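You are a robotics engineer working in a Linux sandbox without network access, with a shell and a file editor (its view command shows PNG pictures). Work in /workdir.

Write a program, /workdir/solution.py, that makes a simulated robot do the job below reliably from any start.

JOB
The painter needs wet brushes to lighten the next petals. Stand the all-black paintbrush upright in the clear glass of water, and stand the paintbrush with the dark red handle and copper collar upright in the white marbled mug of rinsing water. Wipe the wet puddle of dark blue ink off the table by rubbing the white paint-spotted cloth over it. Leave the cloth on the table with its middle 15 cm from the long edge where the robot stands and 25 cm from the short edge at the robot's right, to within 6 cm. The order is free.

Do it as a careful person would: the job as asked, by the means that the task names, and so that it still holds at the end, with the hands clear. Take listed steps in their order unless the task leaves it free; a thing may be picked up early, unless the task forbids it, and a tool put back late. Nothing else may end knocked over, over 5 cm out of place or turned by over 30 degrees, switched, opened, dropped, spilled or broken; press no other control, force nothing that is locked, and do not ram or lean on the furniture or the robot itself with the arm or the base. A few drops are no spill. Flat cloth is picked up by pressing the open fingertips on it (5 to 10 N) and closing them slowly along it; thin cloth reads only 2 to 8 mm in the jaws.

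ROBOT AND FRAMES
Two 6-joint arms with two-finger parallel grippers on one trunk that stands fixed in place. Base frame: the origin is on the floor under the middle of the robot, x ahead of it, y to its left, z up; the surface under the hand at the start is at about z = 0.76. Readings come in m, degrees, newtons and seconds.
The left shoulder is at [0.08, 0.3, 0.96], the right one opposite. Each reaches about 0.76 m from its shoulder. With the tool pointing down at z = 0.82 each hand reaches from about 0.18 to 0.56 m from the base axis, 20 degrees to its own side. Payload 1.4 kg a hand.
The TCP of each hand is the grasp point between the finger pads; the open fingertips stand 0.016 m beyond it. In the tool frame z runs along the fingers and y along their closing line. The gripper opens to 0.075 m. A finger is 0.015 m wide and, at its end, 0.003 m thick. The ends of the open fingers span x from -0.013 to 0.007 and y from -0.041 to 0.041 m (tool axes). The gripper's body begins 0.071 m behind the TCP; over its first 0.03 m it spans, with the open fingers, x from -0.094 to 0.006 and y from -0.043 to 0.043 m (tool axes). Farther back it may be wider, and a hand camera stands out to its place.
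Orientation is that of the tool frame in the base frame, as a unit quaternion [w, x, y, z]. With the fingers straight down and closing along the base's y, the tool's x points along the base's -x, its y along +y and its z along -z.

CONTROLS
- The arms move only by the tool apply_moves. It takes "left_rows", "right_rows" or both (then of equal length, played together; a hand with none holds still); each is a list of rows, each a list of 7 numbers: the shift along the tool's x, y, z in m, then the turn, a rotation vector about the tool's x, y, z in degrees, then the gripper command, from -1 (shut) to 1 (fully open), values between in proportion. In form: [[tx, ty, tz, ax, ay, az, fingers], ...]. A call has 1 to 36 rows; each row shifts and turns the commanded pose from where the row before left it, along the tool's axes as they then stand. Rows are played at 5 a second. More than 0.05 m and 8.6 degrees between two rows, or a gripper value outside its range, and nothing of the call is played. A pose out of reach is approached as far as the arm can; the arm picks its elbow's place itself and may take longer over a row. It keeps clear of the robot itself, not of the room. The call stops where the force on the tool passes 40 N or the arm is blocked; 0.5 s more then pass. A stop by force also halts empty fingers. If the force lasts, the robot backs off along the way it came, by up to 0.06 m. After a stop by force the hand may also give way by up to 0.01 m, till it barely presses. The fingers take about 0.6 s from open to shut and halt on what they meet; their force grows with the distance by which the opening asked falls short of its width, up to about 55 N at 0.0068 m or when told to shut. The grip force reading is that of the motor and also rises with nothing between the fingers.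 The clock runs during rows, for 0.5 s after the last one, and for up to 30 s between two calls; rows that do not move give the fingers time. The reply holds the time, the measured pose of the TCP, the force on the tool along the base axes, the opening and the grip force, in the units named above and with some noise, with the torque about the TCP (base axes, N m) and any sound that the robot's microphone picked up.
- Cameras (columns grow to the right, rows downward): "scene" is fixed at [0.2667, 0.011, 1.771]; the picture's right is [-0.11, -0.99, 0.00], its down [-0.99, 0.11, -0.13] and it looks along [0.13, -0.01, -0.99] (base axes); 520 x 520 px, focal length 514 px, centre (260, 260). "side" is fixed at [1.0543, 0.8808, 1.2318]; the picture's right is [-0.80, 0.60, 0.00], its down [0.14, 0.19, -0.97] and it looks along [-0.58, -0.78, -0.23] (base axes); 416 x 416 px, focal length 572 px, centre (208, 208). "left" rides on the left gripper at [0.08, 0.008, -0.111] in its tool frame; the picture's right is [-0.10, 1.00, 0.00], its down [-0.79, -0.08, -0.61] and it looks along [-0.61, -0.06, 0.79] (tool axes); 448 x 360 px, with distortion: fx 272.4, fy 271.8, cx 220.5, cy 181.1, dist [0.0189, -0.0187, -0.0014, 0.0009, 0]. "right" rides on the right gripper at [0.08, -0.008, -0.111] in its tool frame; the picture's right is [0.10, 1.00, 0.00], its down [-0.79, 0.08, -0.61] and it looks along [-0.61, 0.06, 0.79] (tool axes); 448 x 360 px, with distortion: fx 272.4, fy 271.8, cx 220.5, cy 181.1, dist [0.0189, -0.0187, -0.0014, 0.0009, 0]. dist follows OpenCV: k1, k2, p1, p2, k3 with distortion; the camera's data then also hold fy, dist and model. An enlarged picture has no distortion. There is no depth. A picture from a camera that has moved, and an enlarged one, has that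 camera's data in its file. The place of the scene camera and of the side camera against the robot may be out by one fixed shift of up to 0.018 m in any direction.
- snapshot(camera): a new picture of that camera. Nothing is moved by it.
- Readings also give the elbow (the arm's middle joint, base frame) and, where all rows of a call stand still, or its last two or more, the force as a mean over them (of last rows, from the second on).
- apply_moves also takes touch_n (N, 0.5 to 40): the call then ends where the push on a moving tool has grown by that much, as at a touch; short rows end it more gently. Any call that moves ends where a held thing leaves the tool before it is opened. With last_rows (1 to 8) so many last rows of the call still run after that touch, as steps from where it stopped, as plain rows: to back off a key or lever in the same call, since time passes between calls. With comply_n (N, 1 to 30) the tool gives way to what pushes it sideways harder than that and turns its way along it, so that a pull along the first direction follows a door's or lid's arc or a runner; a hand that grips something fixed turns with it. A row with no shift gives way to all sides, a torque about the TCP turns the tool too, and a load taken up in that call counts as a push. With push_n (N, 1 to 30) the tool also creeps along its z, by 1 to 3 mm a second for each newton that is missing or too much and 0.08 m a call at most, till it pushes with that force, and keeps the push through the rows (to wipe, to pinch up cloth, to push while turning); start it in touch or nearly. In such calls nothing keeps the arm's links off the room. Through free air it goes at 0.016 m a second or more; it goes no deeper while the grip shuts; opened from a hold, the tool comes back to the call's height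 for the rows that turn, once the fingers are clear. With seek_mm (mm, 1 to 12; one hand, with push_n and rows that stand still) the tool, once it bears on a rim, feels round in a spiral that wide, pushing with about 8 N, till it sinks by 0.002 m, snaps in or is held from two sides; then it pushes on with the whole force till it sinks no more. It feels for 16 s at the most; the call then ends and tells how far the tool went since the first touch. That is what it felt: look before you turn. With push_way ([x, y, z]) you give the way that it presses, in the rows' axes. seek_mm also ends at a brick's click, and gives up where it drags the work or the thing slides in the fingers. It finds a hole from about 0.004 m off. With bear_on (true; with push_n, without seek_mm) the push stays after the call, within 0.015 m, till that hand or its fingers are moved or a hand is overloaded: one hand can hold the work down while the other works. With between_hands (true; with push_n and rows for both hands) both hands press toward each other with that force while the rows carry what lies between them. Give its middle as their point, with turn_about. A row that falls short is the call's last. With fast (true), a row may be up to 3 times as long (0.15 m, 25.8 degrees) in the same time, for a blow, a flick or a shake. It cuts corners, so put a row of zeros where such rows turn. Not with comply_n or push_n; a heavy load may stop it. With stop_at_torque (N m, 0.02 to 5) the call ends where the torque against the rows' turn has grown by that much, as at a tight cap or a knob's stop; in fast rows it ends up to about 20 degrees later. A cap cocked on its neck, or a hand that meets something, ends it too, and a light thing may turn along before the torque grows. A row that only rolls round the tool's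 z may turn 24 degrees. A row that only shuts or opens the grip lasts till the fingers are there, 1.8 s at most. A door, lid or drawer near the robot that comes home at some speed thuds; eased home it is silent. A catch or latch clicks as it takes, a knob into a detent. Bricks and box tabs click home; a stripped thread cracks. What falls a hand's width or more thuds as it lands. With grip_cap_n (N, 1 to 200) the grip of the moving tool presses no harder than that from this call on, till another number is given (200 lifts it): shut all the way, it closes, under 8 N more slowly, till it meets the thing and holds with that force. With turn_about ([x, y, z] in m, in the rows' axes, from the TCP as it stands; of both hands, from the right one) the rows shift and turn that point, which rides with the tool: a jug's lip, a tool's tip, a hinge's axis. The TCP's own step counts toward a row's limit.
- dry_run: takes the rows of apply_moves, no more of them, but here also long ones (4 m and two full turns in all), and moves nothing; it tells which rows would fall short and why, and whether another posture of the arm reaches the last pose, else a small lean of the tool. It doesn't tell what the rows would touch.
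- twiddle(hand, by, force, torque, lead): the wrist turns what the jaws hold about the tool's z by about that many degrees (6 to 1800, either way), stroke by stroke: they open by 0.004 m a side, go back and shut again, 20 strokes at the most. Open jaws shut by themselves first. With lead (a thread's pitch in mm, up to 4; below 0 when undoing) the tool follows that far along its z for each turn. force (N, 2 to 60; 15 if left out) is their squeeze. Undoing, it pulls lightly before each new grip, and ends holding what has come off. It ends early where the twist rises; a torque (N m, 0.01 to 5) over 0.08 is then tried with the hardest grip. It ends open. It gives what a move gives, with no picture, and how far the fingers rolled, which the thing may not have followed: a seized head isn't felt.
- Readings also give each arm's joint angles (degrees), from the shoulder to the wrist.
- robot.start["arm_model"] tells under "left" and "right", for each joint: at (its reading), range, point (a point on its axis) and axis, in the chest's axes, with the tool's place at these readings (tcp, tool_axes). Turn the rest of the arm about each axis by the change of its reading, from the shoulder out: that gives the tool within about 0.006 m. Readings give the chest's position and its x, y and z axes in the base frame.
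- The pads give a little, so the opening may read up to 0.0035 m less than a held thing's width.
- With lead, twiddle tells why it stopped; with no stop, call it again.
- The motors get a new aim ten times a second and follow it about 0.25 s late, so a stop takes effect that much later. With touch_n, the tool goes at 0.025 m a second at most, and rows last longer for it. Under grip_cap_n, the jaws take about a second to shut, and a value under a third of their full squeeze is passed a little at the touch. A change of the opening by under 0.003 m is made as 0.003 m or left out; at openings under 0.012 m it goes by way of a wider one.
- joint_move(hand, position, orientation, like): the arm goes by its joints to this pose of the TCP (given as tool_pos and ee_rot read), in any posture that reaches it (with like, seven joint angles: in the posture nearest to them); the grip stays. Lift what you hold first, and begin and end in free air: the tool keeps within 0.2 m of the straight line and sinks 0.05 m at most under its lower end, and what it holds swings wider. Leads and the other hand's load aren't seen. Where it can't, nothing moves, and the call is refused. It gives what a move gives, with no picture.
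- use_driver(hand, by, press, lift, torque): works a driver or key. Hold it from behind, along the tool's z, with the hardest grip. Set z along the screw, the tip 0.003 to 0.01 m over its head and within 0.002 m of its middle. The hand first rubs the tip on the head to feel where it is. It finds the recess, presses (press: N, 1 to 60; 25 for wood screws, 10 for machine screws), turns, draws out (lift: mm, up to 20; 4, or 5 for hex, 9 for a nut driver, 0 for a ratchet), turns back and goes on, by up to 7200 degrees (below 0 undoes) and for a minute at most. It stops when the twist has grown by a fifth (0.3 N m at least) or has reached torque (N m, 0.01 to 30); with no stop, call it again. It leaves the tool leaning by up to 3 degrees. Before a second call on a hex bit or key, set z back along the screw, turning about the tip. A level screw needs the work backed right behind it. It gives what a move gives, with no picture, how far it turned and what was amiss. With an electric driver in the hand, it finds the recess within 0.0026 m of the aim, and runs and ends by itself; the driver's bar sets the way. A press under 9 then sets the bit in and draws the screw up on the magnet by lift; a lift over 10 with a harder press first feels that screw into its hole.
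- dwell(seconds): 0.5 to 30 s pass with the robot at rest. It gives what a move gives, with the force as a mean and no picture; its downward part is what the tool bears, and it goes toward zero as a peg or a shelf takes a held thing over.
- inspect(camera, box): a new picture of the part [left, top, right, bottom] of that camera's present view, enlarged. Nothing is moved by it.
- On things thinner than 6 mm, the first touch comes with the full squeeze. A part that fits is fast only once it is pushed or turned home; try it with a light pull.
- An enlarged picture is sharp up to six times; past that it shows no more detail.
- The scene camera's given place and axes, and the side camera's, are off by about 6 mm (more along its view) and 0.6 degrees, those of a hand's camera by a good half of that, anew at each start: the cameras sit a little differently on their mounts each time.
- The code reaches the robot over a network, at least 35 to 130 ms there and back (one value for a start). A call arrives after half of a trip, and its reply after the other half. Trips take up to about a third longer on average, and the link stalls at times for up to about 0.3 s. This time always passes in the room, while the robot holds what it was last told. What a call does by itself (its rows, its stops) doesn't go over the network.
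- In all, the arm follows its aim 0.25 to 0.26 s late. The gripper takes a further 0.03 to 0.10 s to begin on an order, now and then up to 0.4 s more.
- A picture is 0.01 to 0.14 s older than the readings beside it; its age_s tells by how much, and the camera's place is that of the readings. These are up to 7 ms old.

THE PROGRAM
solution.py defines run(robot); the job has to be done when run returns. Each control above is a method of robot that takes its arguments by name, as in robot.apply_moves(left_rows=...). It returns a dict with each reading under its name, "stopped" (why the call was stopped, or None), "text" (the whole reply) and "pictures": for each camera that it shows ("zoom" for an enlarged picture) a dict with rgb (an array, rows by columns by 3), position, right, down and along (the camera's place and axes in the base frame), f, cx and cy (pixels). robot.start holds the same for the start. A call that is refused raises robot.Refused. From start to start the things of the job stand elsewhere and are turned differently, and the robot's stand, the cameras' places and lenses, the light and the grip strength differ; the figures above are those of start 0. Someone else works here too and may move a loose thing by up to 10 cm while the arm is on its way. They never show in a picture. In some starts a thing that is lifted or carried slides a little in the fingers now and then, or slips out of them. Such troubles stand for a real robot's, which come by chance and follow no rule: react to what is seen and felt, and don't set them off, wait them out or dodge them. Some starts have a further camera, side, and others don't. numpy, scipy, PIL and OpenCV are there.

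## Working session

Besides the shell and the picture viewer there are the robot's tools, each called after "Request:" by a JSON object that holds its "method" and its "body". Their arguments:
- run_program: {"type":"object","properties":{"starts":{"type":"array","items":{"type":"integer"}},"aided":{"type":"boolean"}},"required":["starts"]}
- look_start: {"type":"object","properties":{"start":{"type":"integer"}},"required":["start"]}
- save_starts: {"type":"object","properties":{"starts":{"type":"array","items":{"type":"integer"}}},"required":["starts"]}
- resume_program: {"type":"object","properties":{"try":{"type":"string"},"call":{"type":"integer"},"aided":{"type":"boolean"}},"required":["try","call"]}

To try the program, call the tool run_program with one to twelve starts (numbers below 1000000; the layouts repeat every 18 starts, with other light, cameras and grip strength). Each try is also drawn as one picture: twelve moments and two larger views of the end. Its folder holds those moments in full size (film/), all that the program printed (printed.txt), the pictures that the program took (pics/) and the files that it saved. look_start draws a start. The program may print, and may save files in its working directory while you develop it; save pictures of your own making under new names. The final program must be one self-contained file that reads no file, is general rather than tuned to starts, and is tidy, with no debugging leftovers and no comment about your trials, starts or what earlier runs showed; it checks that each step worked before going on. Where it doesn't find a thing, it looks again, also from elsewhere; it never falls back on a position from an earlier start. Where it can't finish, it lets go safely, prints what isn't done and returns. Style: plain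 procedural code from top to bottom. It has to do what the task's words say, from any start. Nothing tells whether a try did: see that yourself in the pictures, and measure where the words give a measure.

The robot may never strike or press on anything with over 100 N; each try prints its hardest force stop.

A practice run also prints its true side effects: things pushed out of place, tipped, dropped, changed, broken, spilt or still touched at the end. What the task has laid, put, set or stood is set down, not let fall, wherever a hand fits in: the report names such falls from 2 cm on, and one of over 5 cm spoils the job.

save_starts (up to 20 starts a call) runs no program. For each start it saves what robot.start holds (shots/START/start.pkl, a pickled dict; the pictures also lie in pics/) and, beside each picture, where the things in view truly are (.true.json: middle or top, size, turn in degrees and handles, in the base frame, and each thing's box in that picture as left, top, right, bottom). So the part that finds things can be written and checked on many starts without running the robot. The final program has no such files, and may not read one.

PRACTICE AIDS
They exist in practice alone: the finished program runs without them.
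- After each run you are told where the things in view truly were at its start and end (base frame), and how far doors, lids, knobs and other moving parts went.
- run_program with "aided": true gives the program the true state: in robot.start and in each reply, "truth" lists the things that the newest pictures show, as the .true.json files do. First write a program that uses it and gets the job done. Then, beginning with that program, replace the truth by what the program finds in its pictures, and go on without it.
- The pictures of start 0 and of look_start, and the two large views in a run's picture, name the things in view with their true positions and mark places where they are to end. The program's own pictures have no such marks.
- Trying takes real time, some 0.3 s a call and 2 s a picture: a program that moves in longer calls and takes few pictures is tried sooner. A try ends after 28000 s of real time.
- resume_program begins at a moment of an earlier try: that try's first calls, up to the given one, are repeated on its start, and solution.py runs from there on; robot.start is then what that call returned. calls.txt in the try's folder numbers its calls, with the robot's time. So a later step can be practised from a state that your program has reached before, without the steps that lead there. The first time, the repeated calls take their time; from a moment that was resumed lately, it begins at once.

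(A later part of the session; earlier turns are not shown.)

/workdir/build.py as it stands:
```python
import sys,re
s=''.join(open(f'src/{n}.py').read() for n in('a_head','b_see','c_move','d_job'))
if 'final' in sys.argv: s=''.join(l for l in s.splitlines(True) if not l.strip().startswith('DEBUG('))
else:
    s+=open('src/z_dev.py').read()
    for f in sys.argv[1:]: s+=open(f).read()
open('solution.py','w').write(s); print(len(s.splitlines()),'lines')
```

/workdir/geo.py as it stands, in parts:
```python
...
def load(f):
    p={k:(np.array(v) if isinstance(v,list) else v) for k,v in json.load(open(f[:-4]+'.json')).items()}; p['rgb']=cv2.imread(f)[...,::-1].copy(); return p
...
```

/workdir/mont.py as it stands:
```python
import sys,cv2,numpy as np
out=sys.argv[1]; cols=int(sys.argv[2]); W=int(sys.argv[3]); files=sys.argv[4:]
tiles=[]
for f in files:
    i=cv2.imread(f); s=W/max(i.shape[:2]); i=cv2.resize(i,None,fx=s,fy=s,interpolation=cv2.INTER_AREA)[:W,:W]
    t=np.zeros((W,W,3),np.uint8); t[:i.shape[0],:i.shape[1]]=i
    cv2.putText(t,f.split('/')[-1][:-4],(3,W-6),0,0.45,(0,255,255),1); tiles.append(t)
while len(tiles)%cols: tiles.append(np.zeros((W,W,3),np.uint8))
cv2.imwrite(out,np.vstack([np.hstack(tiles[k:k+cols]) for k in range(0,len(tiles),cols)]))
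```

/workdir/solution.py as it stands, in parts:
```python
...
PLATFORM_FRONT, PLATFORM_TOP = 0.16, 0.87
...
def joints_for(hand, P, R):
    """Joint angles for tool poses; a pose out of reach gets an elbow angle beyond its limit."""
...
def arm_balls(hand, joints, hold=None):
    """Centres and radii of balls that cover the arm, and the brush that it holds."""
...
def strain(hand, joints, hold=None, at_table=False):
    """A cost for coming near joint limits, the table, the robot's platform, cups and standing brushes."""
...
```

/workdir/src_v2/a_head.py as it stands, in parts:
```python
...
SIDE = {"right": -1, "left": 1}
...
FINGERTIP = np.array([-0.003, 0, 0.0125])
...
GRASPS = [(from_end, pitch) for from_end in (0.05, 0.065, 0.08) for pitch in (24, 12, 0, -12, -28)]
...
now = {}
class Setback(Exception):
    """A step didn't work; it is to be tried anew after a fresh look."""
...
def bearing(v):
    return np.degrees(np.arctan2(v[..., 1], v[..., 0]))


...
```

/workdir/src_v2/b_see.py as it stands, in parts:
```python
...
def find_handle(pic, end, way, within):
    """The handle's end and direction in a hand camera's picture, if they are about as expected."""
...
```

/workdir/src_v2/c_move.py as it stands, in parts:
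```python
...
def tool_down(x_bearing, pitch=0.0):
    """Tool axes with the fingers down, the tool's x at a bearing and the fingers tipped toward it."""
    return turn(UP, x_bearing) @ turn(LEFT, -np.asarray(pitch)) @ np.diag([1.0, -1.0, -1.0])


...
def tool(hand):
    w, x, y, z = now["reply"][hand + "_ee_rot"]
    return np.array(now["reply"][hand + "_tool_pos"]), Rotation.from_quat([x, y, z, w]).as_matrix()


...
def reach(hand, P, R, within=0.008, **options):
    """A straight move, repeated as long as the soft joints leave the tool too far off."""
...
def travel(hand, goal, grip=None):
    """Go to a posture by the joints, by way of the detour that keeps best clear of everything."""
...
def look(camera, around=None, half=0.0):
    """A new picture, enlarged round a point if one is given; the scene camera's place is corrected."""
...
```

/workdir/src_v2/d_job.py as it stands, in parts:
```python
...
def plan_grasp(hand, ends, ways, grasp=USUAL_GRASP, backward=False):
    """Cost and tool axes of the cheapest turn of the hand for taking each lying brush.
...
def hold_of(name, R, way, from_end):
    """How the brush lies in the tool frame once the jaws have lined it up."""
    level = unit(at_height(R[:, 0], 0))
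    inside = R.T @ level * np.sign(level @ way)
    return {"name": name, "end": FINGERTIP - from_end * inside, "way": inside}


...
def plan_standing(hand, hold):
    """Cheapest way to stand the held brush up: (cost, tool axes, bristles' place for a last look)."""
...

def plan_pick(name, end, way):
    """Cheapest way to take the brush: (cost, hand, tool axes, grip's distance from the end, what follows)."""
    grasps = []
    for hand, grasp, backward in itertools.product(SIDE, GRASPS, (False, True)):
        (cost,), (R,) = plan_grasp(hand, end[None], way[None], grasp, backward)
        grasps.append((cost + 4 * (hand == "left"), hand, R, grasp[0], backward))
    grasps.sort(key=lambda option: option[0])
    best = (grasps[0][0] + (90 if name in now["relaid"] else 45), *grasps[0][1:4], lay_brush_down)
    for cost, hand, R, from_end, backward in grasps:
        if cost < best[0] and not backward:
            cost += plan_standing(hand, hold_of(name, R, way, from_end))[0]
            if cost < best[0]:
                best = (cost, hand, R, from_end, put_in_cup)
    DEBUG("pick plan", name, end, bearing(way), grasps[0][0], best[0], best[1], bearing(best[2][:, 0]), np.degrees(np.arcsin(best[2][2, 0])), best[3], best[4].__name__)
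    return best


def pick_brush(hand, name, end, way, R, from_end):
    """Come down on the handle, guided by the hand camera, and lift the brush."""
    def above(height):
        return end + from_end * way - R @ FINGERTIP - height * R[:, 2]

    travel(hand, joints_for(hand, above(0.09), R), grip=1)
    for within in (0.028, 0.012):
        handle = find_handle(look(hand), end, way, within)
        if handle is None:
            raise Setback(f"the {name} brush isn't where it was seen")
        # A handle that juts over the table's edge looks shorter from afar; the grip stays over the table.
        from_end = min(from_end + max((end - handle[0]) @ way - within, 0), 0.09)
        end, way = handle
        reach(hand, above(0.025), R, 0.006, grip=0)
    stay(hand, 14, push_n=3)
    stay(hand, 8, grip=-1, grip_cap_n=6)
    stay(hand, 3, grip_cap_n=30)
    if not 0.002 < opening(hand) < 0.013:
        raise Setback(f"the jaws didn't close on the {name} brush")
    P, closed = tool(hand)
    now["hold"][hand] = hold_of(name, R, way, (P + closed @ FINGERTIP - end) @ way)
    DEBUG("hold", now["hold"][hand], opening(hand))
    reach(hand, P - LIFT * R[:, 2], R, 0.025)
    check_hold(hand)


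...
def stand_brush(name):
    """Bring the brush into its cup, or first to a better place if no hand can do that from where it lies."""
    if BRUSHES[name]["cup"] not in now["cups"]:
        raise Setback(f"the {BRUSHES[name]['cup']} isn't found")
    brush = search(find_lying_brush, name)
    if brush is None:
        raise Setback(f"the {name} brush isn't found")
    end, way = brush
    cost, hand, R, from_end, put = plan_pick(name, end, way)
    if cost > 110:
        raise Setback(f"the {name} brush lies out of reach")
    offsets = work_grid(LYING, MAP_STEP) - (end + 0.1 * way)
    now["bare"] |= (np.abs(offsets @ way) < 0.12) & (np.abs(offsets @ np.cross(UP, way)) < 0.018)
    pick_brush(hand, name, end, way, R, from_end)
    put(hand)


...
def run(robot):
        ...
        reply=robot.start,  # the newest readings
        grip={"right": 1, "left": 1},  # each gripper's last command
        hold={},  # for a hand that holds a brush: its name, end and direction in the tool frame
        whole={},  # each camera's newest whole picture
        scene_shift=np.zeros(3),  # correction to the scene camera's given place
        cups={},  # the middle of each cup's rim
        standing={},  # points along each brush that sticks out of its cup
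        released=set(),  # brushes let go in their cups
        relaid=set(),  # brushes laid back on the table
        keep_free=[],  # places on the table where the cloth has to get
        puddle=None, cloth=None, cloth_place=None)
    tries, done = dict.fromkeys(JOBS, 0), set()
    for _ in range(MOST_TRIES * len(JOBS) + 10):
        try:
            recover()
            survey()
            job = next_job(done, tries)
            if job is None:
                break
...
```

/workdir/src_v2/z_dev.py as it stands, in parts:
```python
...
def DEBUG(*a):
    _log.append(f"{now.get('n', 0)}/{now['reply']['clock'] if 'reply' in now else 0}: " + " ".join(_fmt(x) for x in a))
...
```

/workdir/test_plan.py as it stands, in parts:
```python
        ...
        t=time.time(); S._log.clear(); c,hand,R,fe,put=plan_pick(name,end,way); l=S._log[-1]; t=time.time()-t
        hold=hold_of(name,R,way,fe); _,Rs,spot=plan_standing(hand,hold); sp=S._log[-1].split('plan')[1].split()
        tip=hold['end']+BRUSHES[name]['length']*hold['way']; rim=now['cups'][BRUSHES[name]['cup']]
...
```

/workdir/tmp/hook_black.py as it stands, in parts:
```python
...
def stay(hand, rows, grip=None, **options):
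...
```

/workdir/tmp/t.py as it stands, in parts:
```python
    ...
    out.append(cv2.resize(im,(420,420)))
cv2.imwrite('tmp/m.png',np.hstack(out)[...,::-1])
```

Request:
{"method": "run_program", "body": {"starts": [110094], "aided": true}}

```text
start 110094: the program ran to its end; ended at 67 s after 36 calls; force stops 0; side effects: none; picture: runs/032_start110094/film.png
truly, at the start (base frame, m): black round brush middle [0.276, 0.12, 0.764], turned -90.0 degrees; water glass middle [0.603, -0.114, 0.806], turned -146.0 degrees; dark red round brush middle [0.321, 0.05, 0.764], turned -90.0 degrees; marbled mug middle [0.543, 0.094, 0.807], turned -152.0 degrees; blotting cloth middle [0.313, -0.222, 0.763], its own corners [[0.221, -0.143, 0.763], [0.234, -0.31, 0.763], [0.4, -0.299, 0.766], [0.388, -0.133, 0.763]], 100% lying open; white table top [0.675, 0.3, 0.76], turned -90.0 degrees; burnt sienna paint pan middle [0.501, 0.288, 0.766], turned -101.0 degrees; blue grey paint pan middle [0.494, 0.25, 0.766], turned -101.0 degrees; sap green paint pan middle [0.508, 0.326, 0.766], turned -101.0 degrees; lamp black paint pan middle [0.487, 0.212, 0.766], turned -101.0 degrees; folding palette middle [0.524, 0.303, 0.766], turned -101.0 degrees; turquoise paint pan middle [0.516, 0.364, 0.766], turned -101.0 degrees; scarlet paint pan middle [0.54, 0.281, 0.766], turned -101.0 degrees; rose paint pan middle [0.532, 0.243, 0.766], turned -101.0 degrees; orange paint pan middle [0.547, 0.319, 0.766], turned -101.0 degrees; violet paint pan middle [0.525, 0.205, 0.766], turned -101.0 degrees
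truly, at the end (base frame, m): black round brush middle [0.276, 0.12, 0.764], turned -90.0 degrees; water glass middle [0.603, -0.114, 0.806], turned -146.0 degrees; dark red round brush middle [0.321, 0.05, 0.764], turned -90.0 degrees; marbled mug middle [0.543, 0.094, 0.807], turned -152.0 degrees; blotting cloth middle [0.313, -0.222, 0.763], its own corners [[0.221, -0.143, 0.763], [0.234, -0.31, 0.763], [0.4, -0.299, 0.766], [0.388, -0.133, 0.763]], 100% lying open; white table top [0.675, 0.3, 0.76], turned -90.0 degrees; ultramarine paint pan middle [0.523, 0.401, 0.766], turned -101.0 degrees; turquoise paint pan middle [0.516, 0.364, 0.766], turned -101.0 degrees; sap green paint pan middle [0.508, 0.326, 0.766], turned -101.0 degrees; lemon yellow paint pan middle [0.561, 0.394, 0.766], turned -101.0 degrees; yellow ochre paint pan middle [0.554, 0.356, 0.766], turned -101.0 degrees; burnt sienna paint pan middle [0.501, 0.288, 0.766], turned -101.0 degrees
truly, parts that move: brush tuft turns from 0 (shut) to 75 (open) degrees: -0 at the start, -0 to -0 on the way, -0 at the end; brush tuft turns from 0 (shut) to 75 (open) degrees: 0 at the start, 0 to 0 on the way, 0 at the end; brush tuft turns from 0 (shut) to 75 (open) degrees: -0 at the start, -0 to -0 on the way, -0 at the end
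the jaws didn't close on the black brush
Not done: standing the black brush in the glass
```

```bash
cd /workdir && grep -v "  T " runs/032_start110094/log.txt | grep -A22 "pick plan" | cut -c1-220; ls runs/032_start110094/pics | grep png | tr '\n' ' '; f=$(ls runs/032_start110094/pics/*_side.png | tail -1); n=$(basename $f | cut -c1-3); python3 - <<E
import glob,subprocess
fs=sorted(glob.glob('runs/032_start110094/pics/*.png')); i=fs.index('$f')
subprocess.run(['python3','mont.py','tmp/m.png','2','600']+fs[i-2:i+2])
E
```

```text
16/30.1: pick plan black [0.181 0.123 0.764] 0 7 36.6 right -6 -12 0.065 put_in_cup
17/30.1:   . r 36 () [0.4 -0.0168 0.898] (-7.9 -7.5 -2.7) 0.0749 [42 42 0 64 75 81 -89] 
18/40.9:   . r 8 () [0.269 0.118 0.869] (2.4 3.3 1.7) 0.0749 [64 48 0 60 75 79 -109] 
19/43.0: handle 0.953 ([-0.008912 -0.00585 0] 3 0.007386 0.008)
20/43.0:   . r 3 () [0.252 0.122 0.802] (2.8 6.5 -0.1) 0.038 [67 51 0 71 61 79 -108] 
21/44.2: handle 0.975 ([-0.004047 0.0007893 0] 3 0.003787 0.008)
22/44.2:   . r 1 () [0.242 0.117 0.792] (5.8 8.2 -1.5) 0.038 [68 51 0 74 60 79 -107] 
23/45.0:   . r 1 () [0.243 0.121 0.799] (-1.3 -3.4 -1.3) 0.038 [67 51 0 72 61 78 -107] 
24/45.8:   . r 14 (push_n) [0.243 0.126 0.797] (0.7 -0.6 1.3) 0.038 [68 51 0 72 60 78 -107] 
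25/47.3:   . r 8 (grip_cap_n) [0.242 0.125 0.796] (-1.7 -3.4 1.2) 0 [68 51 0 73 59 78 -107] 
26/51.5:   . r 3 (grip_cap_n) [0.242 0.125 0.796] (-1.4 -2.7 0.9) 0 [68 51 0 73 59 78 -107] 
26/52.6: AT GRIP [0.242 0.125 0.796] [[0.973 -0.106 -0.207] [-0.101 -0.994 0.03277] [-0.21 -0.01093 -0.978]] (0.04 -0.06 -0.01)
30/52.6: PRINT the jaws didn't close on the black brush
32/53.9:   . r 3 () [0.242 0.125 0.796] (-0.2 -3.2 -0.2) 0.0486 [68 51 0 73 59 78 -107] 
33/55.2:   . r 4 () [0.24 0.122 0.892] (-2 -7.1 -3.3) 0.0486 [68 47 0 57 80 78 -107] 
34/56.5:   . r 36 () [0.319 -0.502 0.977] (4.2 -2.9 1.5) 0.0749 [-37 17 0 85 73 87 -20] 
35/64.4:   . r 8 () [0.214 -0.565 0.987] (1.2 -0.4 -0.1) 0.0749 [-60 11 0 90 72 89 0] 
36/66.5: cloth spots [0.298 -0.218 0.765] 38.2 3.11
36/66.5: outline [0.306 -0.215 0.765] [0.315 -0.221 0.765] 0.09735 0.118
36/66.5: outline [0.315 -0.221 0.765] [0.316 -0.222 0.765] 0.09691 0.117
36/66.5: mug 0.958
36/66.5: glass 0.742
36/66.5: PRINT Not done: standing the black brush in the glass
000_left.png 000_right.png 000_scene.png 000_side.png 010_scene.png 013_right.png 019_scene.png 020_zoom.png 024_right.png 026_right.png 034_zoom.png 035_right.png 036_side.png 037_zoom.png 044_scene.png 
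```

View /workdir/tmp/m.png

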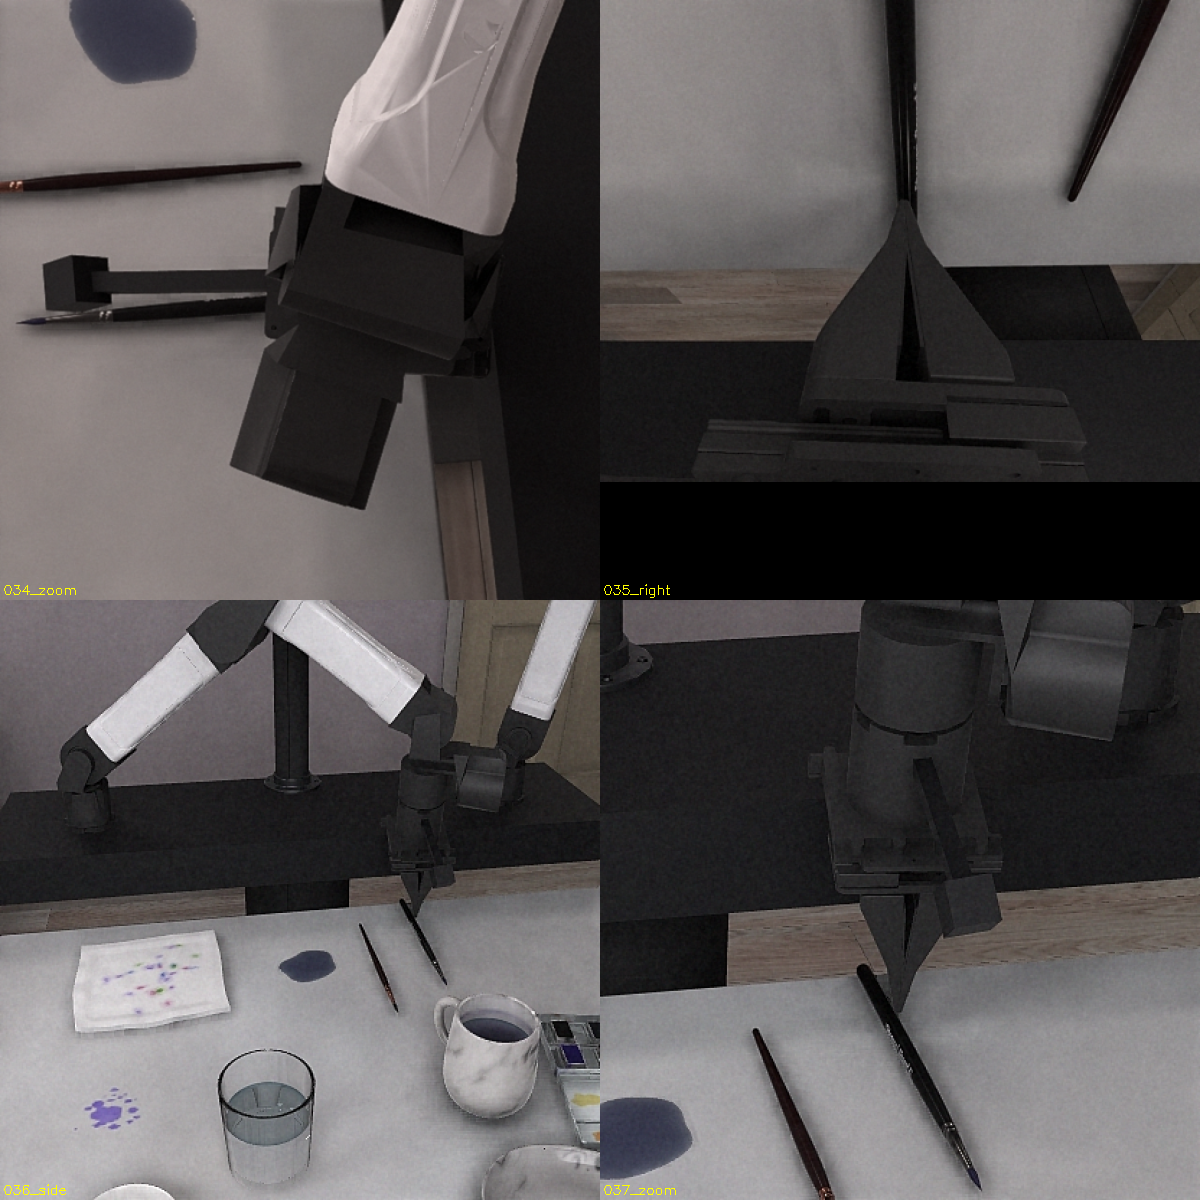

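```bash
cd /workdir && cat > tmp/hook_probe.py <<'E'


def _run(robot):
    now.update(robot=robot, reply=robot.start, grip={"right": 0, "left": 1}, hold={}, whole={}, scene_shift=np.zeros(3), cups={}, standing={})
    stay("right", 14, push_n=3)
    print(now["reply"]["text"]); print({k: v for k, v in now["reply"].items() if k not in ("text", "pictures", "truth") and not k.startswith(("left", "right", "chest"))})
    P, R = tool("right")
    reach("right", P + [0.05, 0, 0.05], R)
    P, R = tool("right")
    def dry(goal, Rg):
        spin = Rotation.from_matrix(R.T @ Rg).as_rotvec(degrees=True)
        return robot.dry_run(right_rows=[[*map(float, R.T @ (goal - P)), *map(float, spin), 0]])
    out = dry(np.array([0.243, 0.123, 0.777]), tool_down(-6.0, -12)); print(out)
    out = dry(np.array([0.29, 0.123, 0.777]), tool_down(-6.0, -12)); print(out)
E
python3 build.py tmp/hook_probe.py
```

```text
1282 lines
```

Request:
{"method": "resume_program", "body": {"try": "032_start110094", "call": 23, "aided": true}}

```text
start 110094: the program ran to its end; ended at 49 s after 4 calls; force stops 0; side effects: none; picture: runs/033_start110094/film.png
truly, at the start (base frame, m): black round brush middle [0.276, 0.12, 0.764], turned -90.0 degrees; water glass middle [0.603, -0.114, 0.806], turned -146.0 degrees; dark red round brush middle [0.321, 0.05, 0.764], turned -90.0 degrees; marbled mug middle [0.543, 0.094, 0.807], turned -152.0 degrees; blotting cloth middle [0.313, -0.222, 0.763], its own corners [[0.221, -0.143, 0.763], [0.234, -0.31, 0.763], [0.4, -0.299, 0.766], [0.388, -0.133, 0.763]], 100% lying open; white table top [0.675, 0.3, 0.76], turned -90.0 degrees; burnt sienna paint pan middle [0.501, 0.288, 0.766], turned -101.0 degrees; blue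 grey paint pan middle [0.494, 0.25, 0.766], turned -101.0 degrees; sap green paint pan middle [0.508, 0.326, 0.766], turned -101.0 degrees; lamp black paint pan middle [0.487, 0.212, 0.766], turned -101.0 degrees; folding palette middle [0.524, 0.303, 0.766], turned -101.0 degrees; turquoise paint pan middle [0.516, 0.364, 0.766], turned -101.0 degrees; scarlet paint pan middle [0.54, 0.281, 0.766], turned -101.0 degrees; rose paint pan middle [0.532, 0.243, 0.766], turned -101.0 degrees; orange paint pan middle [0.547, 0.319, 0.766], turned -101.0 degrees; violet paint pan middle [0.525, 0.205, 0.766], turned -101.0 degrees
truly, at the end (base frame, m): black round brush middle [0.276, 0.12, 0.764], turned -90.0 degrees; water glass middle [0.603, -0.114, 0.806], turned -146.0 degrees; dark red round brush middle [0.321, 0.05, 0.764], turned -90.0 degrees; marbled mug middle [0.543, 0.094, 0.807], turned -152.0 degrees; blotting cloth middle [0.313, -0.222, 0.763], its own corners [[0.221, -0.143, 0.763], [0.234, -0.31, 0.763], [0.4, -0.299, 0.766], [0.388, -0.133, 0.763]], 100% lying open; white table top [0.675, 0.3, 0.76], turned -90.0 degrees; brush tuft middle [0.376, 0.12, 0.764], turned to -0.0 degrees (shut 0.0, open 75.0); lamp black paint pan middle [0.487, 0.212, 0.766], turned -101.0 degrees; blue grey paint pan middle [0.494, 0.25, 0.766], turned -101.0 degrees; violet paint pan middle [0.525, 0.205, 0.766], turned -101.0 degrees; burnt sienna paint pan middle [0.501, 0.288, 0.766], turned -101.0 degrees; rose paint pan middle [0.532, 0.243, 0.766], turned -101.0 degrees; scarlet paint pan middle [0.54, 0.281, 0.766], turned -101.0 degrees; folding palette middle [0.524, 0.303, 0.766], turned -101.0 degrees; sap green paint pan middle [0.508, 0.326, 0.766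], turned -101.0 degrees; orange paint pan middle [0.547, 0.319, 0.766], turned -101.0 degrees
truly, parts that move: brush tuft turns from 0 (shut) to 75 (open) degrees: -0 at the start, -0 to -0 on the way, -0 at the end
rush', 'centre': [0.276, 0.12, 0.764], 'size': [0.009, 0.009, 0.188], 'yaw': -90.0, 'tilt': 90, 'foot_top_z': [0.76, 0.769]}, {'name': 'water glass', 'centre': [0.603, -0.114, 0.806], 'size': [0.08, 0.078, 0.092], 'yaw': -146.0, 'tilt': 0, 'foot_top_z': [0.76, 0.852]}, {'name': 'dark red round brush', 'centre': [0.321, 0.05, 0.764], 'size': [0.008, 0.008, 0.177], 'yaw': -90.0, 'tilt': 89, 'foot_top_z': [0.759, 0.768]}, {'name': 'marbled mug', 'centre': [0.543, 0.094, 0.807], 'size': [0.116, 0.084, 0.095], 'yaw': -152.0, 'tilt': 0, 'foot_top_z': [0.76, 0.855]}, {'name': 'blotting cloth', 'centre': [0.313, -0.222, 0.763], 'corners': [[0.4, -0.299, 0.766], [0.388, -0.133, 0.763], [0.221, -0.143, 0.763], [0.234, -0.31, 0.763]], 'top_z': 0.766, 'own_corners': [[0.221, -0.143, 0.763], [0.234, -0.31, 0.763], [0.4, -0.299, 0.766], [0.388, -0.133, 0.763]], 'lies_open': 1.0}, {'name': 'white table', 'top': [0.675, 0.3, 0.76], 'size': [1.46, 0.95], 'yaw': -90.0}, {'name': 'brush tuft', 'centre': [0.376, 0.12, 0.764], 'moves': 'turns', 'axis': [-0.01, 0.0, -1.0], 'pivot': [0.37, 0.12, 0.764], 'now': -0.0, 'shut_open': [0.0, 75.0]}, {'name': 'lamp black paint pan', 'centre': [0.487, 0.212, 0.766], 'size': [0.019, 0.03, 0.009], 'yaw': -101.0, 'tilt': 0, 'foot_top_z': [0.762, 0.77]}, {'name': 'blue grey paint pan', 'centre': [0.494, 0.25, 0.766], 'size': [0.019, 0.03, 0.009], 'yaw': -101.0, 'tilt': 0, 'foot_top_z': [0.762, 0.77]}, {'name': 'violet paint pan', 'centre': [0.525, 0.205, 0.766], 'size': [0.019, 0.03, 0.009], 'yaw': -101.0, 'tilt': 0, 'foot_top_z': [0.762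, 0.77]}, {'name': 'burnt sienna paint pan', 'centre': [0.501, 0.288, 0.766], 'size': [0.019, 0.03, 0.009], 'yaw': -101.0, 'tilt': 0, 'foot_top_z': [0.762, 0.77]}, {'name': 'rose paint pan', 'centre': [0.532, 0.243, 0.766], 'size': [0.019, 0.03, 0.009], 'yaw': -101.0, 'tilt': 0, 'foot_top_z': [0.762, 0.77]}, {'name': 'scarlet paint pan', 'centre': [0.54, 0.281, 0.766], 'size': [0.019, 0.03, 0.009], 'yaw': -101.0, 'tilt': 0, 'foot_top_z': [0.762, 0.77]}, {'name': 'folding palette', 'centre': [0.524, 0.303, 0.766], 'size': [0.238, 0.088, 0.012], 'yaw': -101.0, 'tilt': 0, 'foot_top_z': [0.76, 0.772]}, {'name': 'sap green paint pan', 'centre': [0.508, 0.326, 0.766], 'size': [0.019, 0.03, 0.009], 'yaw': -101.0, 'tilt': 0, 'foot_top_z': [0.762, 0.77]}, {'name': 'orange paint pan', 'centre': [0.547, 0.319, 0.766], 'size': [0.019, 0.03, 0.009], 'yaw': -101.0, 'tilt': 0, 'foot_top_z': [0.762, 0.77]}], 'pictures': {}}
```

```bash
cd /workdir && grep -v "  T " runs/033_start110094/log.txt | sed "s/'truth'.*//" | cut -c1-900
```

```text
1/45.8:   . r 14 (push_n) [0.242 0.126 0.796] (0.4 -0.7 0.4) 0.038 [68 51 0 73 59 78 -107] 
1/47.3: PRINT clock: 47.3
left_tool_pos: [0.218, 0.5645, 0.9947]
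left_ee_rot: [0.061, -0.494, 0.867, 0.031]
left_ft_force: [2.4, 2.2, 2.3]
left_mean force: [2.44, 2.99, 1.42]
left_ft_torque: [-0.01, 0.03, 0.0]
left_grip_width: 0.0749
left_finger_force: 0.1
left_joint angles: [-59.4, 10.4, 0.0, 89.0, 72.9, 89.6, 0.0]
left_elbow: [0.0938, 0.3579, 1.22]
right_tool_pos: [0.2423, 0.1263, 0.7961]
right_ee_rot: [-0.012, 0.993, -0.051, -0.105]
right_ft_force: [0.4, -0.7, 0.4]
right_mean force: [0.52, -0.66, 0.97]
right_ft_torque: [-0.03, -0.02, 0.05]
right_grip_width: 0.038
right_finger_force: 0.1
right_joint angles: [67.7, 50.8, 0.0, 72.6, 59.3, 78.2, -106.7]
right_elbow: [0.1449, -0.0918, 1.127]
right hand out of reach, approached as far as the arm can: row 5 (row 5: the arm would meet the robot's body; short by 0.0 m and 0.0 degrees)
right joints allow a turn about the tool's z of: [0.0, -10.0]
chest position: [-0.0001, -0.0, 0.9598]
chest axes: [[1.0, 0.0, 0.0], [0.0, 1.0, 0.0], [0.0, 0.0, 1.0]]
1/47.3: PRINT {stopped:None clock:47.3}
2/47.3:   . r 3 () [0.287 0.124 0.846] (-4.5 -7.9 -0.7) 0.038 [63 53 0 57 74 78 -112] 
3/48.5: PRINT {stopped:None text:right hand would fall short: row 1 (row 1: the arm would meet the robot's body; short by 0.008 m and 0.0 degrees; no clear posture reaches the last pose from here; it does with the tool turned by [-15.0, 2.0, 3.0] degrees about the base axes) right hand would fall short:row 1 (row 1: the arm would meet the robot's body; short by 0.008 m and 0.0 degrees; no clear posture reaches the last pose from here; it does with the tool turned by [-15.0, 2.0, 3.0] degrees about the base axes) truth:({name:black round brush centre:(0.276 0.12 0.764) size:(0.009 0.009 0.188) yaw:-90 tilt:90 foot_top_z:(0.76 0.769)} {name:water glass centre:(0.603 -0.114 0.806) size:(0.08 0.078 0.092) yaw:-146 tilt:0 foot_top_z:(0.76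 0.852)} {name:dark red round brush centre:(0.321 0.05 0.764) size:(0.008 0.008 0.177) yaw:-90 tilt:89 foot_top_z:(0.759 0.768)} {name:marbled mug centre:(0.
4/48.5: PRINT {stopped:None text:every row is in reach every row is in reach: truth:({name:black round brush centre:(0.276 0.12 0.764) size:(0.009 0.009 0.188) yaw:-90 tilt:90 foot_top_z:(0.76 0.769)} {name:water glass centre:(0.603 -0.114 0.806) size:(0.08 0.078 0.092) yaw:-146 tilt:0 foot_top_z:(0.76 0.852)} {name:dark red round brush centre:(0.321 0.05 0.764) size:(0.008 0.008 0.177) yaw:-90 tilt:89 foot_top_z:(0.759 0.768)} {name:marbled mug centre:(0.543 0.094 0.807) size:(0.116 0.084 0.095) yaw:-152 tilt:0 foot_top_z:(0.76 0.855)} {name:blotting cloth centre:(0.313 -0.222 0.763) corners:((0.4 -0.299 0.766) (0.388 -0.133 0.763) (0.221 -0.143 0.763) (0.234 -0.31 0.763)) top_z:0.766 own_corners:((0.221 -0.143 0.763) (0.234 -0.31 0.763) (0.4 -0.299 0.766) (0.388 -0.133 0.763)) lies_open:1} {name:white table top:(0.675 0.3 0.76) size:(1.46 0.95) yaw:-90} {name:brush tuft centre:(0.376 0
```

```bash
cd /workdir && cat > tmp/hook_probe.py <<'E'


def _run(robot):
    import json
    now.update(robot=robot, reply=robot.start, grip={"right": 0, "left": 1}, hold={}, whole={}, scene_shift=np.zeros(3), cups={}, standing={})
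    P, R = tool("right")
    reach("right", np.array([0.34, 0.03, 0.85]), tool_down(-10.0))
    P, R = tool("right")
    def ok(goal, Rg):
        spin = Rotation.from_matrix(R.T @ Rg).as_rotvec(degrees=True)
        via = goal + [0.04, 0, 0.0]
        text = robot.dry_run(right_rows=[[*map(float, R.T @ (via - P)), *map(float, spin), 0], [*map(float, Rg.T @ (goal - via)), 0, 0, 0, 0]])["text"]
        return "every row" in text, text
    out = []
    for y, yaw, pitch, z in itertools.product((-0.1, 0.0, 0.07, 0.12), (-9.0, -30.0), (12, 0, -12, -20, -28), (0.775, 0.80)):
        lo, hi, why = 0.17, 0.33, ""
        for _ in range(6):
            mid = (lo + hi) / 2
            good, text = ok(np.array([mid, y, z]), tool_down(yaw, pitch))
            if good: hi = mid
            else: lo, why = mid, text
        out.append((y, yaw, pitch, z, (lo + hi) / 2, why[30:110]))
    json.dump(out, open("bound.json", "w"))
E
python3 build.py tmp/hook_probe.py
```

```text
1291 lines
```

Request:
{"method": "resume_program", "body": {"try": "032_start110094", "call": 23, "aided": true}}

```text
start 110094: the program ran to its end; ended at 66 s after 481 calls; force stops 0; side effects: none; picture: runs/034_start110094/film.png
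truly, at the start (base frame, m): black round brush middle [0.276, 0.12, 0.764], turned -90.0 degrees; water glass middle [0.603, -0.114, 0.806], turned -146.0 degrees; dark red round brush middle [0.321, 0.05, 0.764], turned -90.0 degrees; marbled mug middle [0.543, 0.094, 0.807], turned -152.0 degrees; blotting cloth middle [0.313, -0.222, 0.763], its own corners [[0.221, -0.143, 0.763], [0.234, -0.31, 0.763], [0.4, -0.299, 0.766], [0.388, -0.133, 0.763]], 100% lying open; white table top [0.675, 0.3, 0.76], turned -90.0 degrees; burnt sienna paint pan middle [0.501, 0.288, 0.766], turned -101.0 degrees; blue grey paint pan middle [0.494, 0.25, 0.766], turned -101.0 degrees; sap green paint pan middle [0.508, 0.326, 0.766], turned -101.0 degrees; lamp black paint pan middle [0.487, 0.212, 0.766], turned -101.0 degrees; folding palette middle [0.524, 0.303, 0.766], turned -101.0 degrees; turquoise paint pan middle [0.516, 0.364, 0.766], turned -101.0 degrees; scarlet paint pan middle [0.54, 0.281, 0.766], turned -101.0 degrees; rose paint pan middle [0.532, 0.243, 0.766], turned -101.0 degrees; orange paint pan middle [0.547, 0.319, 0.766], turned -101.0 degrees; violet paint pan middle [0.525, 0.205, 0.766], turned -101.0 degrees
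truly, at the end (base frame, m): black round brush middle [0.276, 0.12, 0.764], turned -90.0 degrees; water glass middle [0.603, -0.114, 0.806], turned -146.0 degrees; dark red round brush middle [0.321, 0.05, 0.764], turned -90.0 degrees; marbled mug middle [0.543, 0.094, 0.807], turned -152.0 degrees; blotting cloth middle [0.313, -0.222, 0.763], its own corners [[0.221, -0.143, 0.763], [0.234, -0.31, 0.763], [0.4, -0.299, 0.766], [0.388, -0.133, 0.763]], 100% lying open; white table top [0.675, 0.3, 0.76], turned -90.0 degrees; brush tuft middle [0.376, 0.12, 0.764], turned to -0.0 degrees (shut 0.0, open 75.0); lamp black paint pan middle [0.487, 0.212, 0.766], turned -101.0 degrees; violet paint pan middle [0.525, 0.205, 0.766], turned -101.0 degrees; blue grey paint pan middle [0.494, 0.25, 0.766], turned -101.0 degrees; rose paint pan middle [0.532, 0.243, 0.766], turned -101.0 degrees; burnt sienna paint pan middle [0.501, 0.288, 0.766], turned -101.0 degrees; scarlet paint pan middle [0.54, 0.281, 0.766], turned -101.0 degrees; folding palette middle [0.524, 0.303, 0.766], turned -101.0 degrees; sap green paint pan middle [0.508, 0.326, 0.766], turned -101.0 degrees; orange paint pan middle [0.547, 0.319, 0.766], turned -101.0 degrees
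truly, parts that move: brush tuft turns from 0 (shut) to 75 (open) degrees: -0 at the start, -0 to -0 on the way, -0 at the end
```

```bash
cd /workdir && python3 build.py && cat > tmp/bound.py <<'E'
import sys,json; sys.path.insert(0,'.')
from solution import *
B=json.load(open('runs/034_start110094/bound.json'))
now.update(cups={},standing={})
for k in range(0,len(B),2):
    s=''
    for y,yaw,pitch,z,x,why in B[k:k+2]:
        j=joints_for('right',np.array([x,y,z]),tool_down(yaw,pitch)); c,r=arm_balls('right',j)
        gap=np.hypot(np.maximum(c[:,0]-PLATFORM_FRONT,0),np.maximum(c[:,2]-PLATFORM_TOP,0))-r
        s+=f" | z {z:.3f} x {x:.3f} gap {gap.min():.3f} ball {gap.argmin()} cost {strain('right',j,at_table=True):.0f} {'body' if 'body' in why else why[12:50]}"
    print(f"{y:5} {yaw:5} {pitch:4}",s)
E
python3 tmp/bound.py
```

```text
1268 lines
 -0.1  -9.0   12  | z 0.775 x 0.329 gap 0.046 ball 5 cost 47  1: joint 6 at its end (1 is at the sh | z 0.800 x 0.329 gap 0.046 ball 5 cost 47  1: joint 6 at its end (1 is at the sh
 -0.1  -9.0    0  | z 0.775 x 0.329 gap 0.063 ball 5 cost 85  1: joint 6 at its end (1 is at the sh | z 0.800 x 0.329 gap 0.064 ball 5 cost 85  1: joint 6 at its end (1 is at the sh
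 -0.1  -9.0  -12  | z 0.775 x 0.329 gap 0.082 ball 5 cost 143  1: joint 6 at its end (1 is at the sh | z 0.800 x 0.329 gap 0.086 ball 5 cost 143  1: joint 6 at its end (1 is at the sh
 -0.1  -9.0  -20  | z 0.775 x 0.329 gap 0.097 ball 5 cost 196  1: joint 6 at its end (1 is at the sh | z 0.800 x 0.329 gap 0.102 ball 5 cost 196  1: joint 6 at its end (1 is at the sh
 -0.1  -9.0  -28  | z 0.775 x 0.329 gap 0.112 ball 5 cost 260  1: joint 6 at its end (1 is at the sh | z 0.800 x 0.329 gap 0.117 ball 5 cost 260  1: joint 6 at its end (1 is at the sh
 -0.1 -30.0   12  | z 0.775 x 0.271 gap -0.009 ball 5 cost 62 body | z 0.800 x 0.271 gap -0.009 ball 5 cost 62 body
 -0.1 -30.0    0  | z 0.775 x 0.261 gap -0.005 ball 5 cost 46 body | z 0.800 x 0.261 gap 0.000 ball 5 cost 32 body
 -0.1 -30.0  -12  | z 0.775 x 0.249 gap 0.000 ball 5 cost 32 body | z 0.800 x 0.229 gap 0.000 ball 5 cost 32 body
 -0.1 -30.0  -20  | z 0.775 x 0.241 gap 0.007 ball 5 cost 19 body | z 0.800 x 0.214 gap 0.005 ball 5 cost 22 body
 -0.1 -30.0  -28  | z 0.775 x 0.224 gap 0.004 ball 5 cost 24 body | z 0.800 x 0.204 gap 0.009 ball 1 cost 16 body
  0.0  -9.0   12  | z 0.775 x 0.271 gap -0.011 ball 5 cost 69 body | z 0.800 x 0.271 gap -0.011 ball 5 cost 69 body
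  0.0  -9.0    0  | z 0.775 x 0.259 gap -0.007 ball 5 cost 54 body | z 0.800 x 0.256 gap -0.004 ball 5 cost 43 body
  0.0  -9.0  -12  | z 0.775 x 0.244 gap -0.002 ball 5 cost 39 body | z 0.800 x 0.219 gap -0.002 ball 5 cost 38 body
  0.0  -9.0  -20  | z 0.775 x 0.329 gap 0.097 ball 5 cost 67  1: joint 6 at its end (1 is at the sh | z 0.800 x 0.329 gap 0.102 ball 5 cost 67  1: joint 6 at its end (1 is at the sh
  0.0  -9.0  -28  | z 0.775 x 0.329 gap 0.112 ball 5 cost 108  1: joint 6 at its end (1 is at the sh | z 0.800 x 0.329 gap 0.117 ball 5 cost 108  1: joint 6 at its end (1 is at the sh
  0.0 -30.0   12  | z 0.775 x 0.271 gap -0.009 ball 5 cost 62 body | z 0.800 x 0.271 gap -0.009 ball 5 cost 62 body
  0.0 -30.0    0  | z 0.775 x 0.261 gap -0.005 ball 5 cost 46 body | z 0.800 x 0.261 gap 0.000 ball 5 cost 32 body
  0.0 -30.0  -12  | z 0.775 x 0.249 gap 0.000 ball 5 cost 32 body | z 0.800 x 0.226 gap -0.001 ball 5 cost 34 body
  0.0 -30.0  -20  | z 0.775 x 0.239 gap 0.004 ball 5 cost 23 body | z 0.800 x 0.214 gap 0.005 ball 5 cost 22 body
  0.0 -30.0  -28  | z 0.775 x 0.221 gap 0.002 ball 5 cost 29 body | z 0.800 x 0.204 gap 0.009 ball 1 cost 16 body
 0.07  -9.0   12  | z 0.775 x 0.271 gap -0.011 ball 5 cost 69 body | z 0.800 x 0.271 gap -0.011 ball 5 cost 69 body
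 0.07  -9.0    0  | z 0.775 x 0.259 gap -0.007 ball 5 cost 54 body | z 0.800 x 0.256 gap -0.004 ball 5 cost 43 body
 0.07  -9.0  -12  | z 0.775 x 0.244 gap -0.002 ball 5 cost 38 body | z 0.800 x 0.219 gap -0.002 ball 5 cost 38 body
 0.07  -9.0  -20  | z 0.775 x 0.234 gap 0.004 ball 5 cost 25 body | z 0.800 x 0.204 gap 0.004 ball 5 cost 24 body
 0.07  -9.0  -28  | z 0.775 x 0.329 gap 0.112 ball 5 cost 52  1: joint 6 at its end (1 is at the sh | z 0.800 x 0.329 gap 0.117 ball 5 cost 52  1: joint 6 at its end (1 is at the sh
 0.07 -30.0   12  | z 0.775 x 0.271 gap -0.009 ball 5 cost 62 body | z 0.800 x 0.271 gap -0.009 ball 5 cost 62 body
 0.07 -30.0    0  | z 0.775 x 0.261 gap -0.005 ball 5 cost 46 body | z 0.800 x 0.261 gap 0.000 ball 5 cost 32 body
 0.07 -30.0  -12  | z 0.775 x 0.249 gap 0.000 ball 5 cost 32 body | z 0.800 x 0.226 gap -0.001 ball 5 cost 34 body
 0.07 -30.0  -20  | z 0.775 x 0.239 gap 0.004 ball 5 cost 23 body | z 0.800 x 0.214 gap 0.005 ball 5 cost 22 body
 0.07 -30.0  -28  | z 0.775 x 0.221 gap 0.002 ball 5 cost 29 body | z 0.800 x 0.204 gap 0.009 ball 1 cost 16 body
 0.12  -9.0   12  | z 0.775 x 0.271 gap -0.011 ball 5 cost 69 body | z 0.800 x 0.271 gap -0.011 ball 5 cost 69 body
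 0.12  -9.0    0  | z 0.775 x 0.259 gap -0.007 ball 5 cost 54 body | z 0.800 x 0.259 gap -0.002 ball 5 cost 37 body
 0.12  -9.0  -12  | z 0.775 x 0.244 gap -0.002 ball 5 cost 38 body | z 0.800 x 0.219 gap -0.002 ball 5 cost 38 body
 0.12  -9.0  -20  | z 0.775 x 0.234 gap 0.004 ball 5 cost 25 body | z 0.800 x 0.204 gap 0.004 ball 5 cost 24 body
 0.12  -9.0  -28  | z 0.775 x 0.214 gap 0.000 ball 5 cost 32 body | z 0.800 x 0.194 gap 0.006 ball 1 cost 20 body
 0.12 -30.0   12  | z 0.775 x 0.271 gap -0.009 ball 5 cost 62 body | z 0.800 x 0.271 gap -0.009 ball 5 cost 62 body
 0.12 -30.0    0  | z 0.775 x 0.261 gap -0.005 ball 5 cost 46 body | z 0.800 x 0.261 gap 0.000 ball 5 cost 32 body
 0.12 -30.0  -12  | z 0.775 x 0.249 gap 0.000 ball 5 cost 32 body | z 0.800 x 0.226 gap -0.001 ball 5 cost 34 body
 0.12 -30.0  -20  | z 0.775 x 0.239 gap 0.004 ball 5 cost 23 body | z 0.800 x 0.214 gap 0.005 ball 5 cost 22 body
 0.12 -30.0  -28  | z 0.775 x 0.221 gap 0.002 ball 5 cost 29 body | z 0.800 x 0.204 gap 0.009 ball 1 cost 16 body
```

```bash
cd /workdir && python3 - <<'E'
p='src/d_job.py'; s=open(p).read()
old=s[s.index("def plan_pick("):s.index("    stay(hand, 14, push_n=3)")]
new='''def plan_pick(name, end, way):
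    """Cheapest way to take the brush: (cost, hand, tool axes, grasp, what follows)."""
    options = []
    for hand, grasp, backward in itertools.product(SIDE, GRASPS, (False, True)):
        (cost,), (R,) = plan_grasp(hand, end[None], way[None], grasp, backward)
        cost += 4 * (hand == "left") + 12 * now["tried"].count((name, hand, grasp))
        options.append((cost, hand, R, grasp, backward))
    options.sort(key=lambda option: option[0])
    best = (options[0][0] + (90 if name in now["relaid"] else 45), *options[0][1:4], lay_brush_down)
    for cost, hand, R, grasp, backward in options:
        if cost < best[0] and not backward:
            cost += plan_standing(hand, hold_of(name, R, way, grasp[0]))[0]
            if cost < best[0]:
                best = (cost, hand, R, grasp, put_in_cup)
    DEBUG("pick plan", name, end, bearing(way), options[0][0], best[0], best[1], bearing(best[2][:, 0]), best[3], best[4].__name__)
    return best


def clear_grip(hand, end, way, R, from_end):
    """The grip's distance from the handle's end, made larger where the hand would be cramped."""
    distances = np.minimum(from_end + np.arange(0, 0.03, 0.003), 0.09)
    joints = joints_for(hand, end + distances[:, None] * way - R @ FINGERTIP, R)
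    return distances[np.argmin(strain(hand, joints, at_table=True) + 800 * distances)]


def pick_brush(hand, name, end, way, R, from_end):
    """Come down on the handle, guided by the hand camera, and lift the brush."""
    def above(height):
        return end + from_end * way - R @ FINGERTIP - height * R[:, 2]

    travel(hand, joints_for(hand, above(0.09), R), grip=1)
    for within in (0.028, 0.012):
        handle = find_handle(look(hand), end, way, within)
        if handle is None:
            raise Setback(f"the {name} brush isn't where it was seen")
        # A handle that juts over the table's edge looks shorter from afar; the grip stays over the table.
        jut = max((end - handle[0]) @ way - within, 0)
        end, way = handle
        from_end = clear_grip(hand, end, way, R, from_end + jut)
        DEBUG("from_end", from_end)
        reach(hand, above(0.025), R, 0.006, grip=0)
'''
s=s.replace(old,new)
s=s.replace('''    cost, hand, R, from_end, put = plan_pick(name, end, way)
    if cost > 110:
        raise Setback(f"the {name} brush lies out of reach")
''','''    cost, hand, R, grasp, put = plan_pick(name, end, way)
    if cost > 110:
        raise Setback(f"the {name} brush lies out of reach")
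    now["tried"].append((name, hand, grasp))
''')
s=s.replace("    pick_brush(hand, name, end, way, R, from_end)\n","    pick_brush(hand, name, end, way, R, grasp[0])\n")
s=s.replace('''        relaid=set(),  # brushes laid back on the table
''','''        relaid=set(),  # brushes laid back on the table
        tried=[],  # (brush, hand, grasp) of each pick so far, so that a new try differs
''')
open(p,'w').write(s)
E
cat > tmp/hook_black.py <<'E'


JOBS = {k: JOBS[k] for k in ("puddle", "cloth_place", "red", "black")}
E
python3 build.py tmp/hook_black.py; sed -i 's/relaid=set(),/relaid=set(),tried=[],/; s/hold=hold_of(name,R,way,fe)/hold=hold_of(name,R,way,fe[0])/' test_plan.py; python3 test_plan.py | cut -c1-110 | grep "^5 \|^6 \|^15 "
```

```text
1283 lines
5 red 0.824 23.4 right -9 (0.05 0) put_in_cup      ['9.43', '1.8', '15', '0'] tilt/elbow [0, 107, 0, 102]  [0.
5 bla 4.66 43.4 right -9 (0.065 -12) put_in_cup    ['11.3', '1.8', '45', '0'] tilt/elbow [0, 122, 0, 116]  [0.
6 red 3.59 25.1 right -6 (0.05 0) put_in_cup       ['10', '6.05', '-15', '-35'] tilt/elbow [0, 81, 0, 73]  [0.
6 bla 7 35.2 right -6 (0.065 -12) put_in_cup       ['5.53', '1.8', '-30', '0'] tilt/elbow [0, 102, 0, 96]  [0.
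15 red 0.665 22.9 right -9 (0.05 0) put_in_cup      ['8.97', '1.8', '15', '-35'] tilt/elbow [0, 98, 0, 91]  [0
15 bla 4.66 37.7 right -9 (0.065 -12) put_in_cup    ['5.56', '1.8', '45', '0'] tilt/elbow [0, 123, 0, 118]  [0
```

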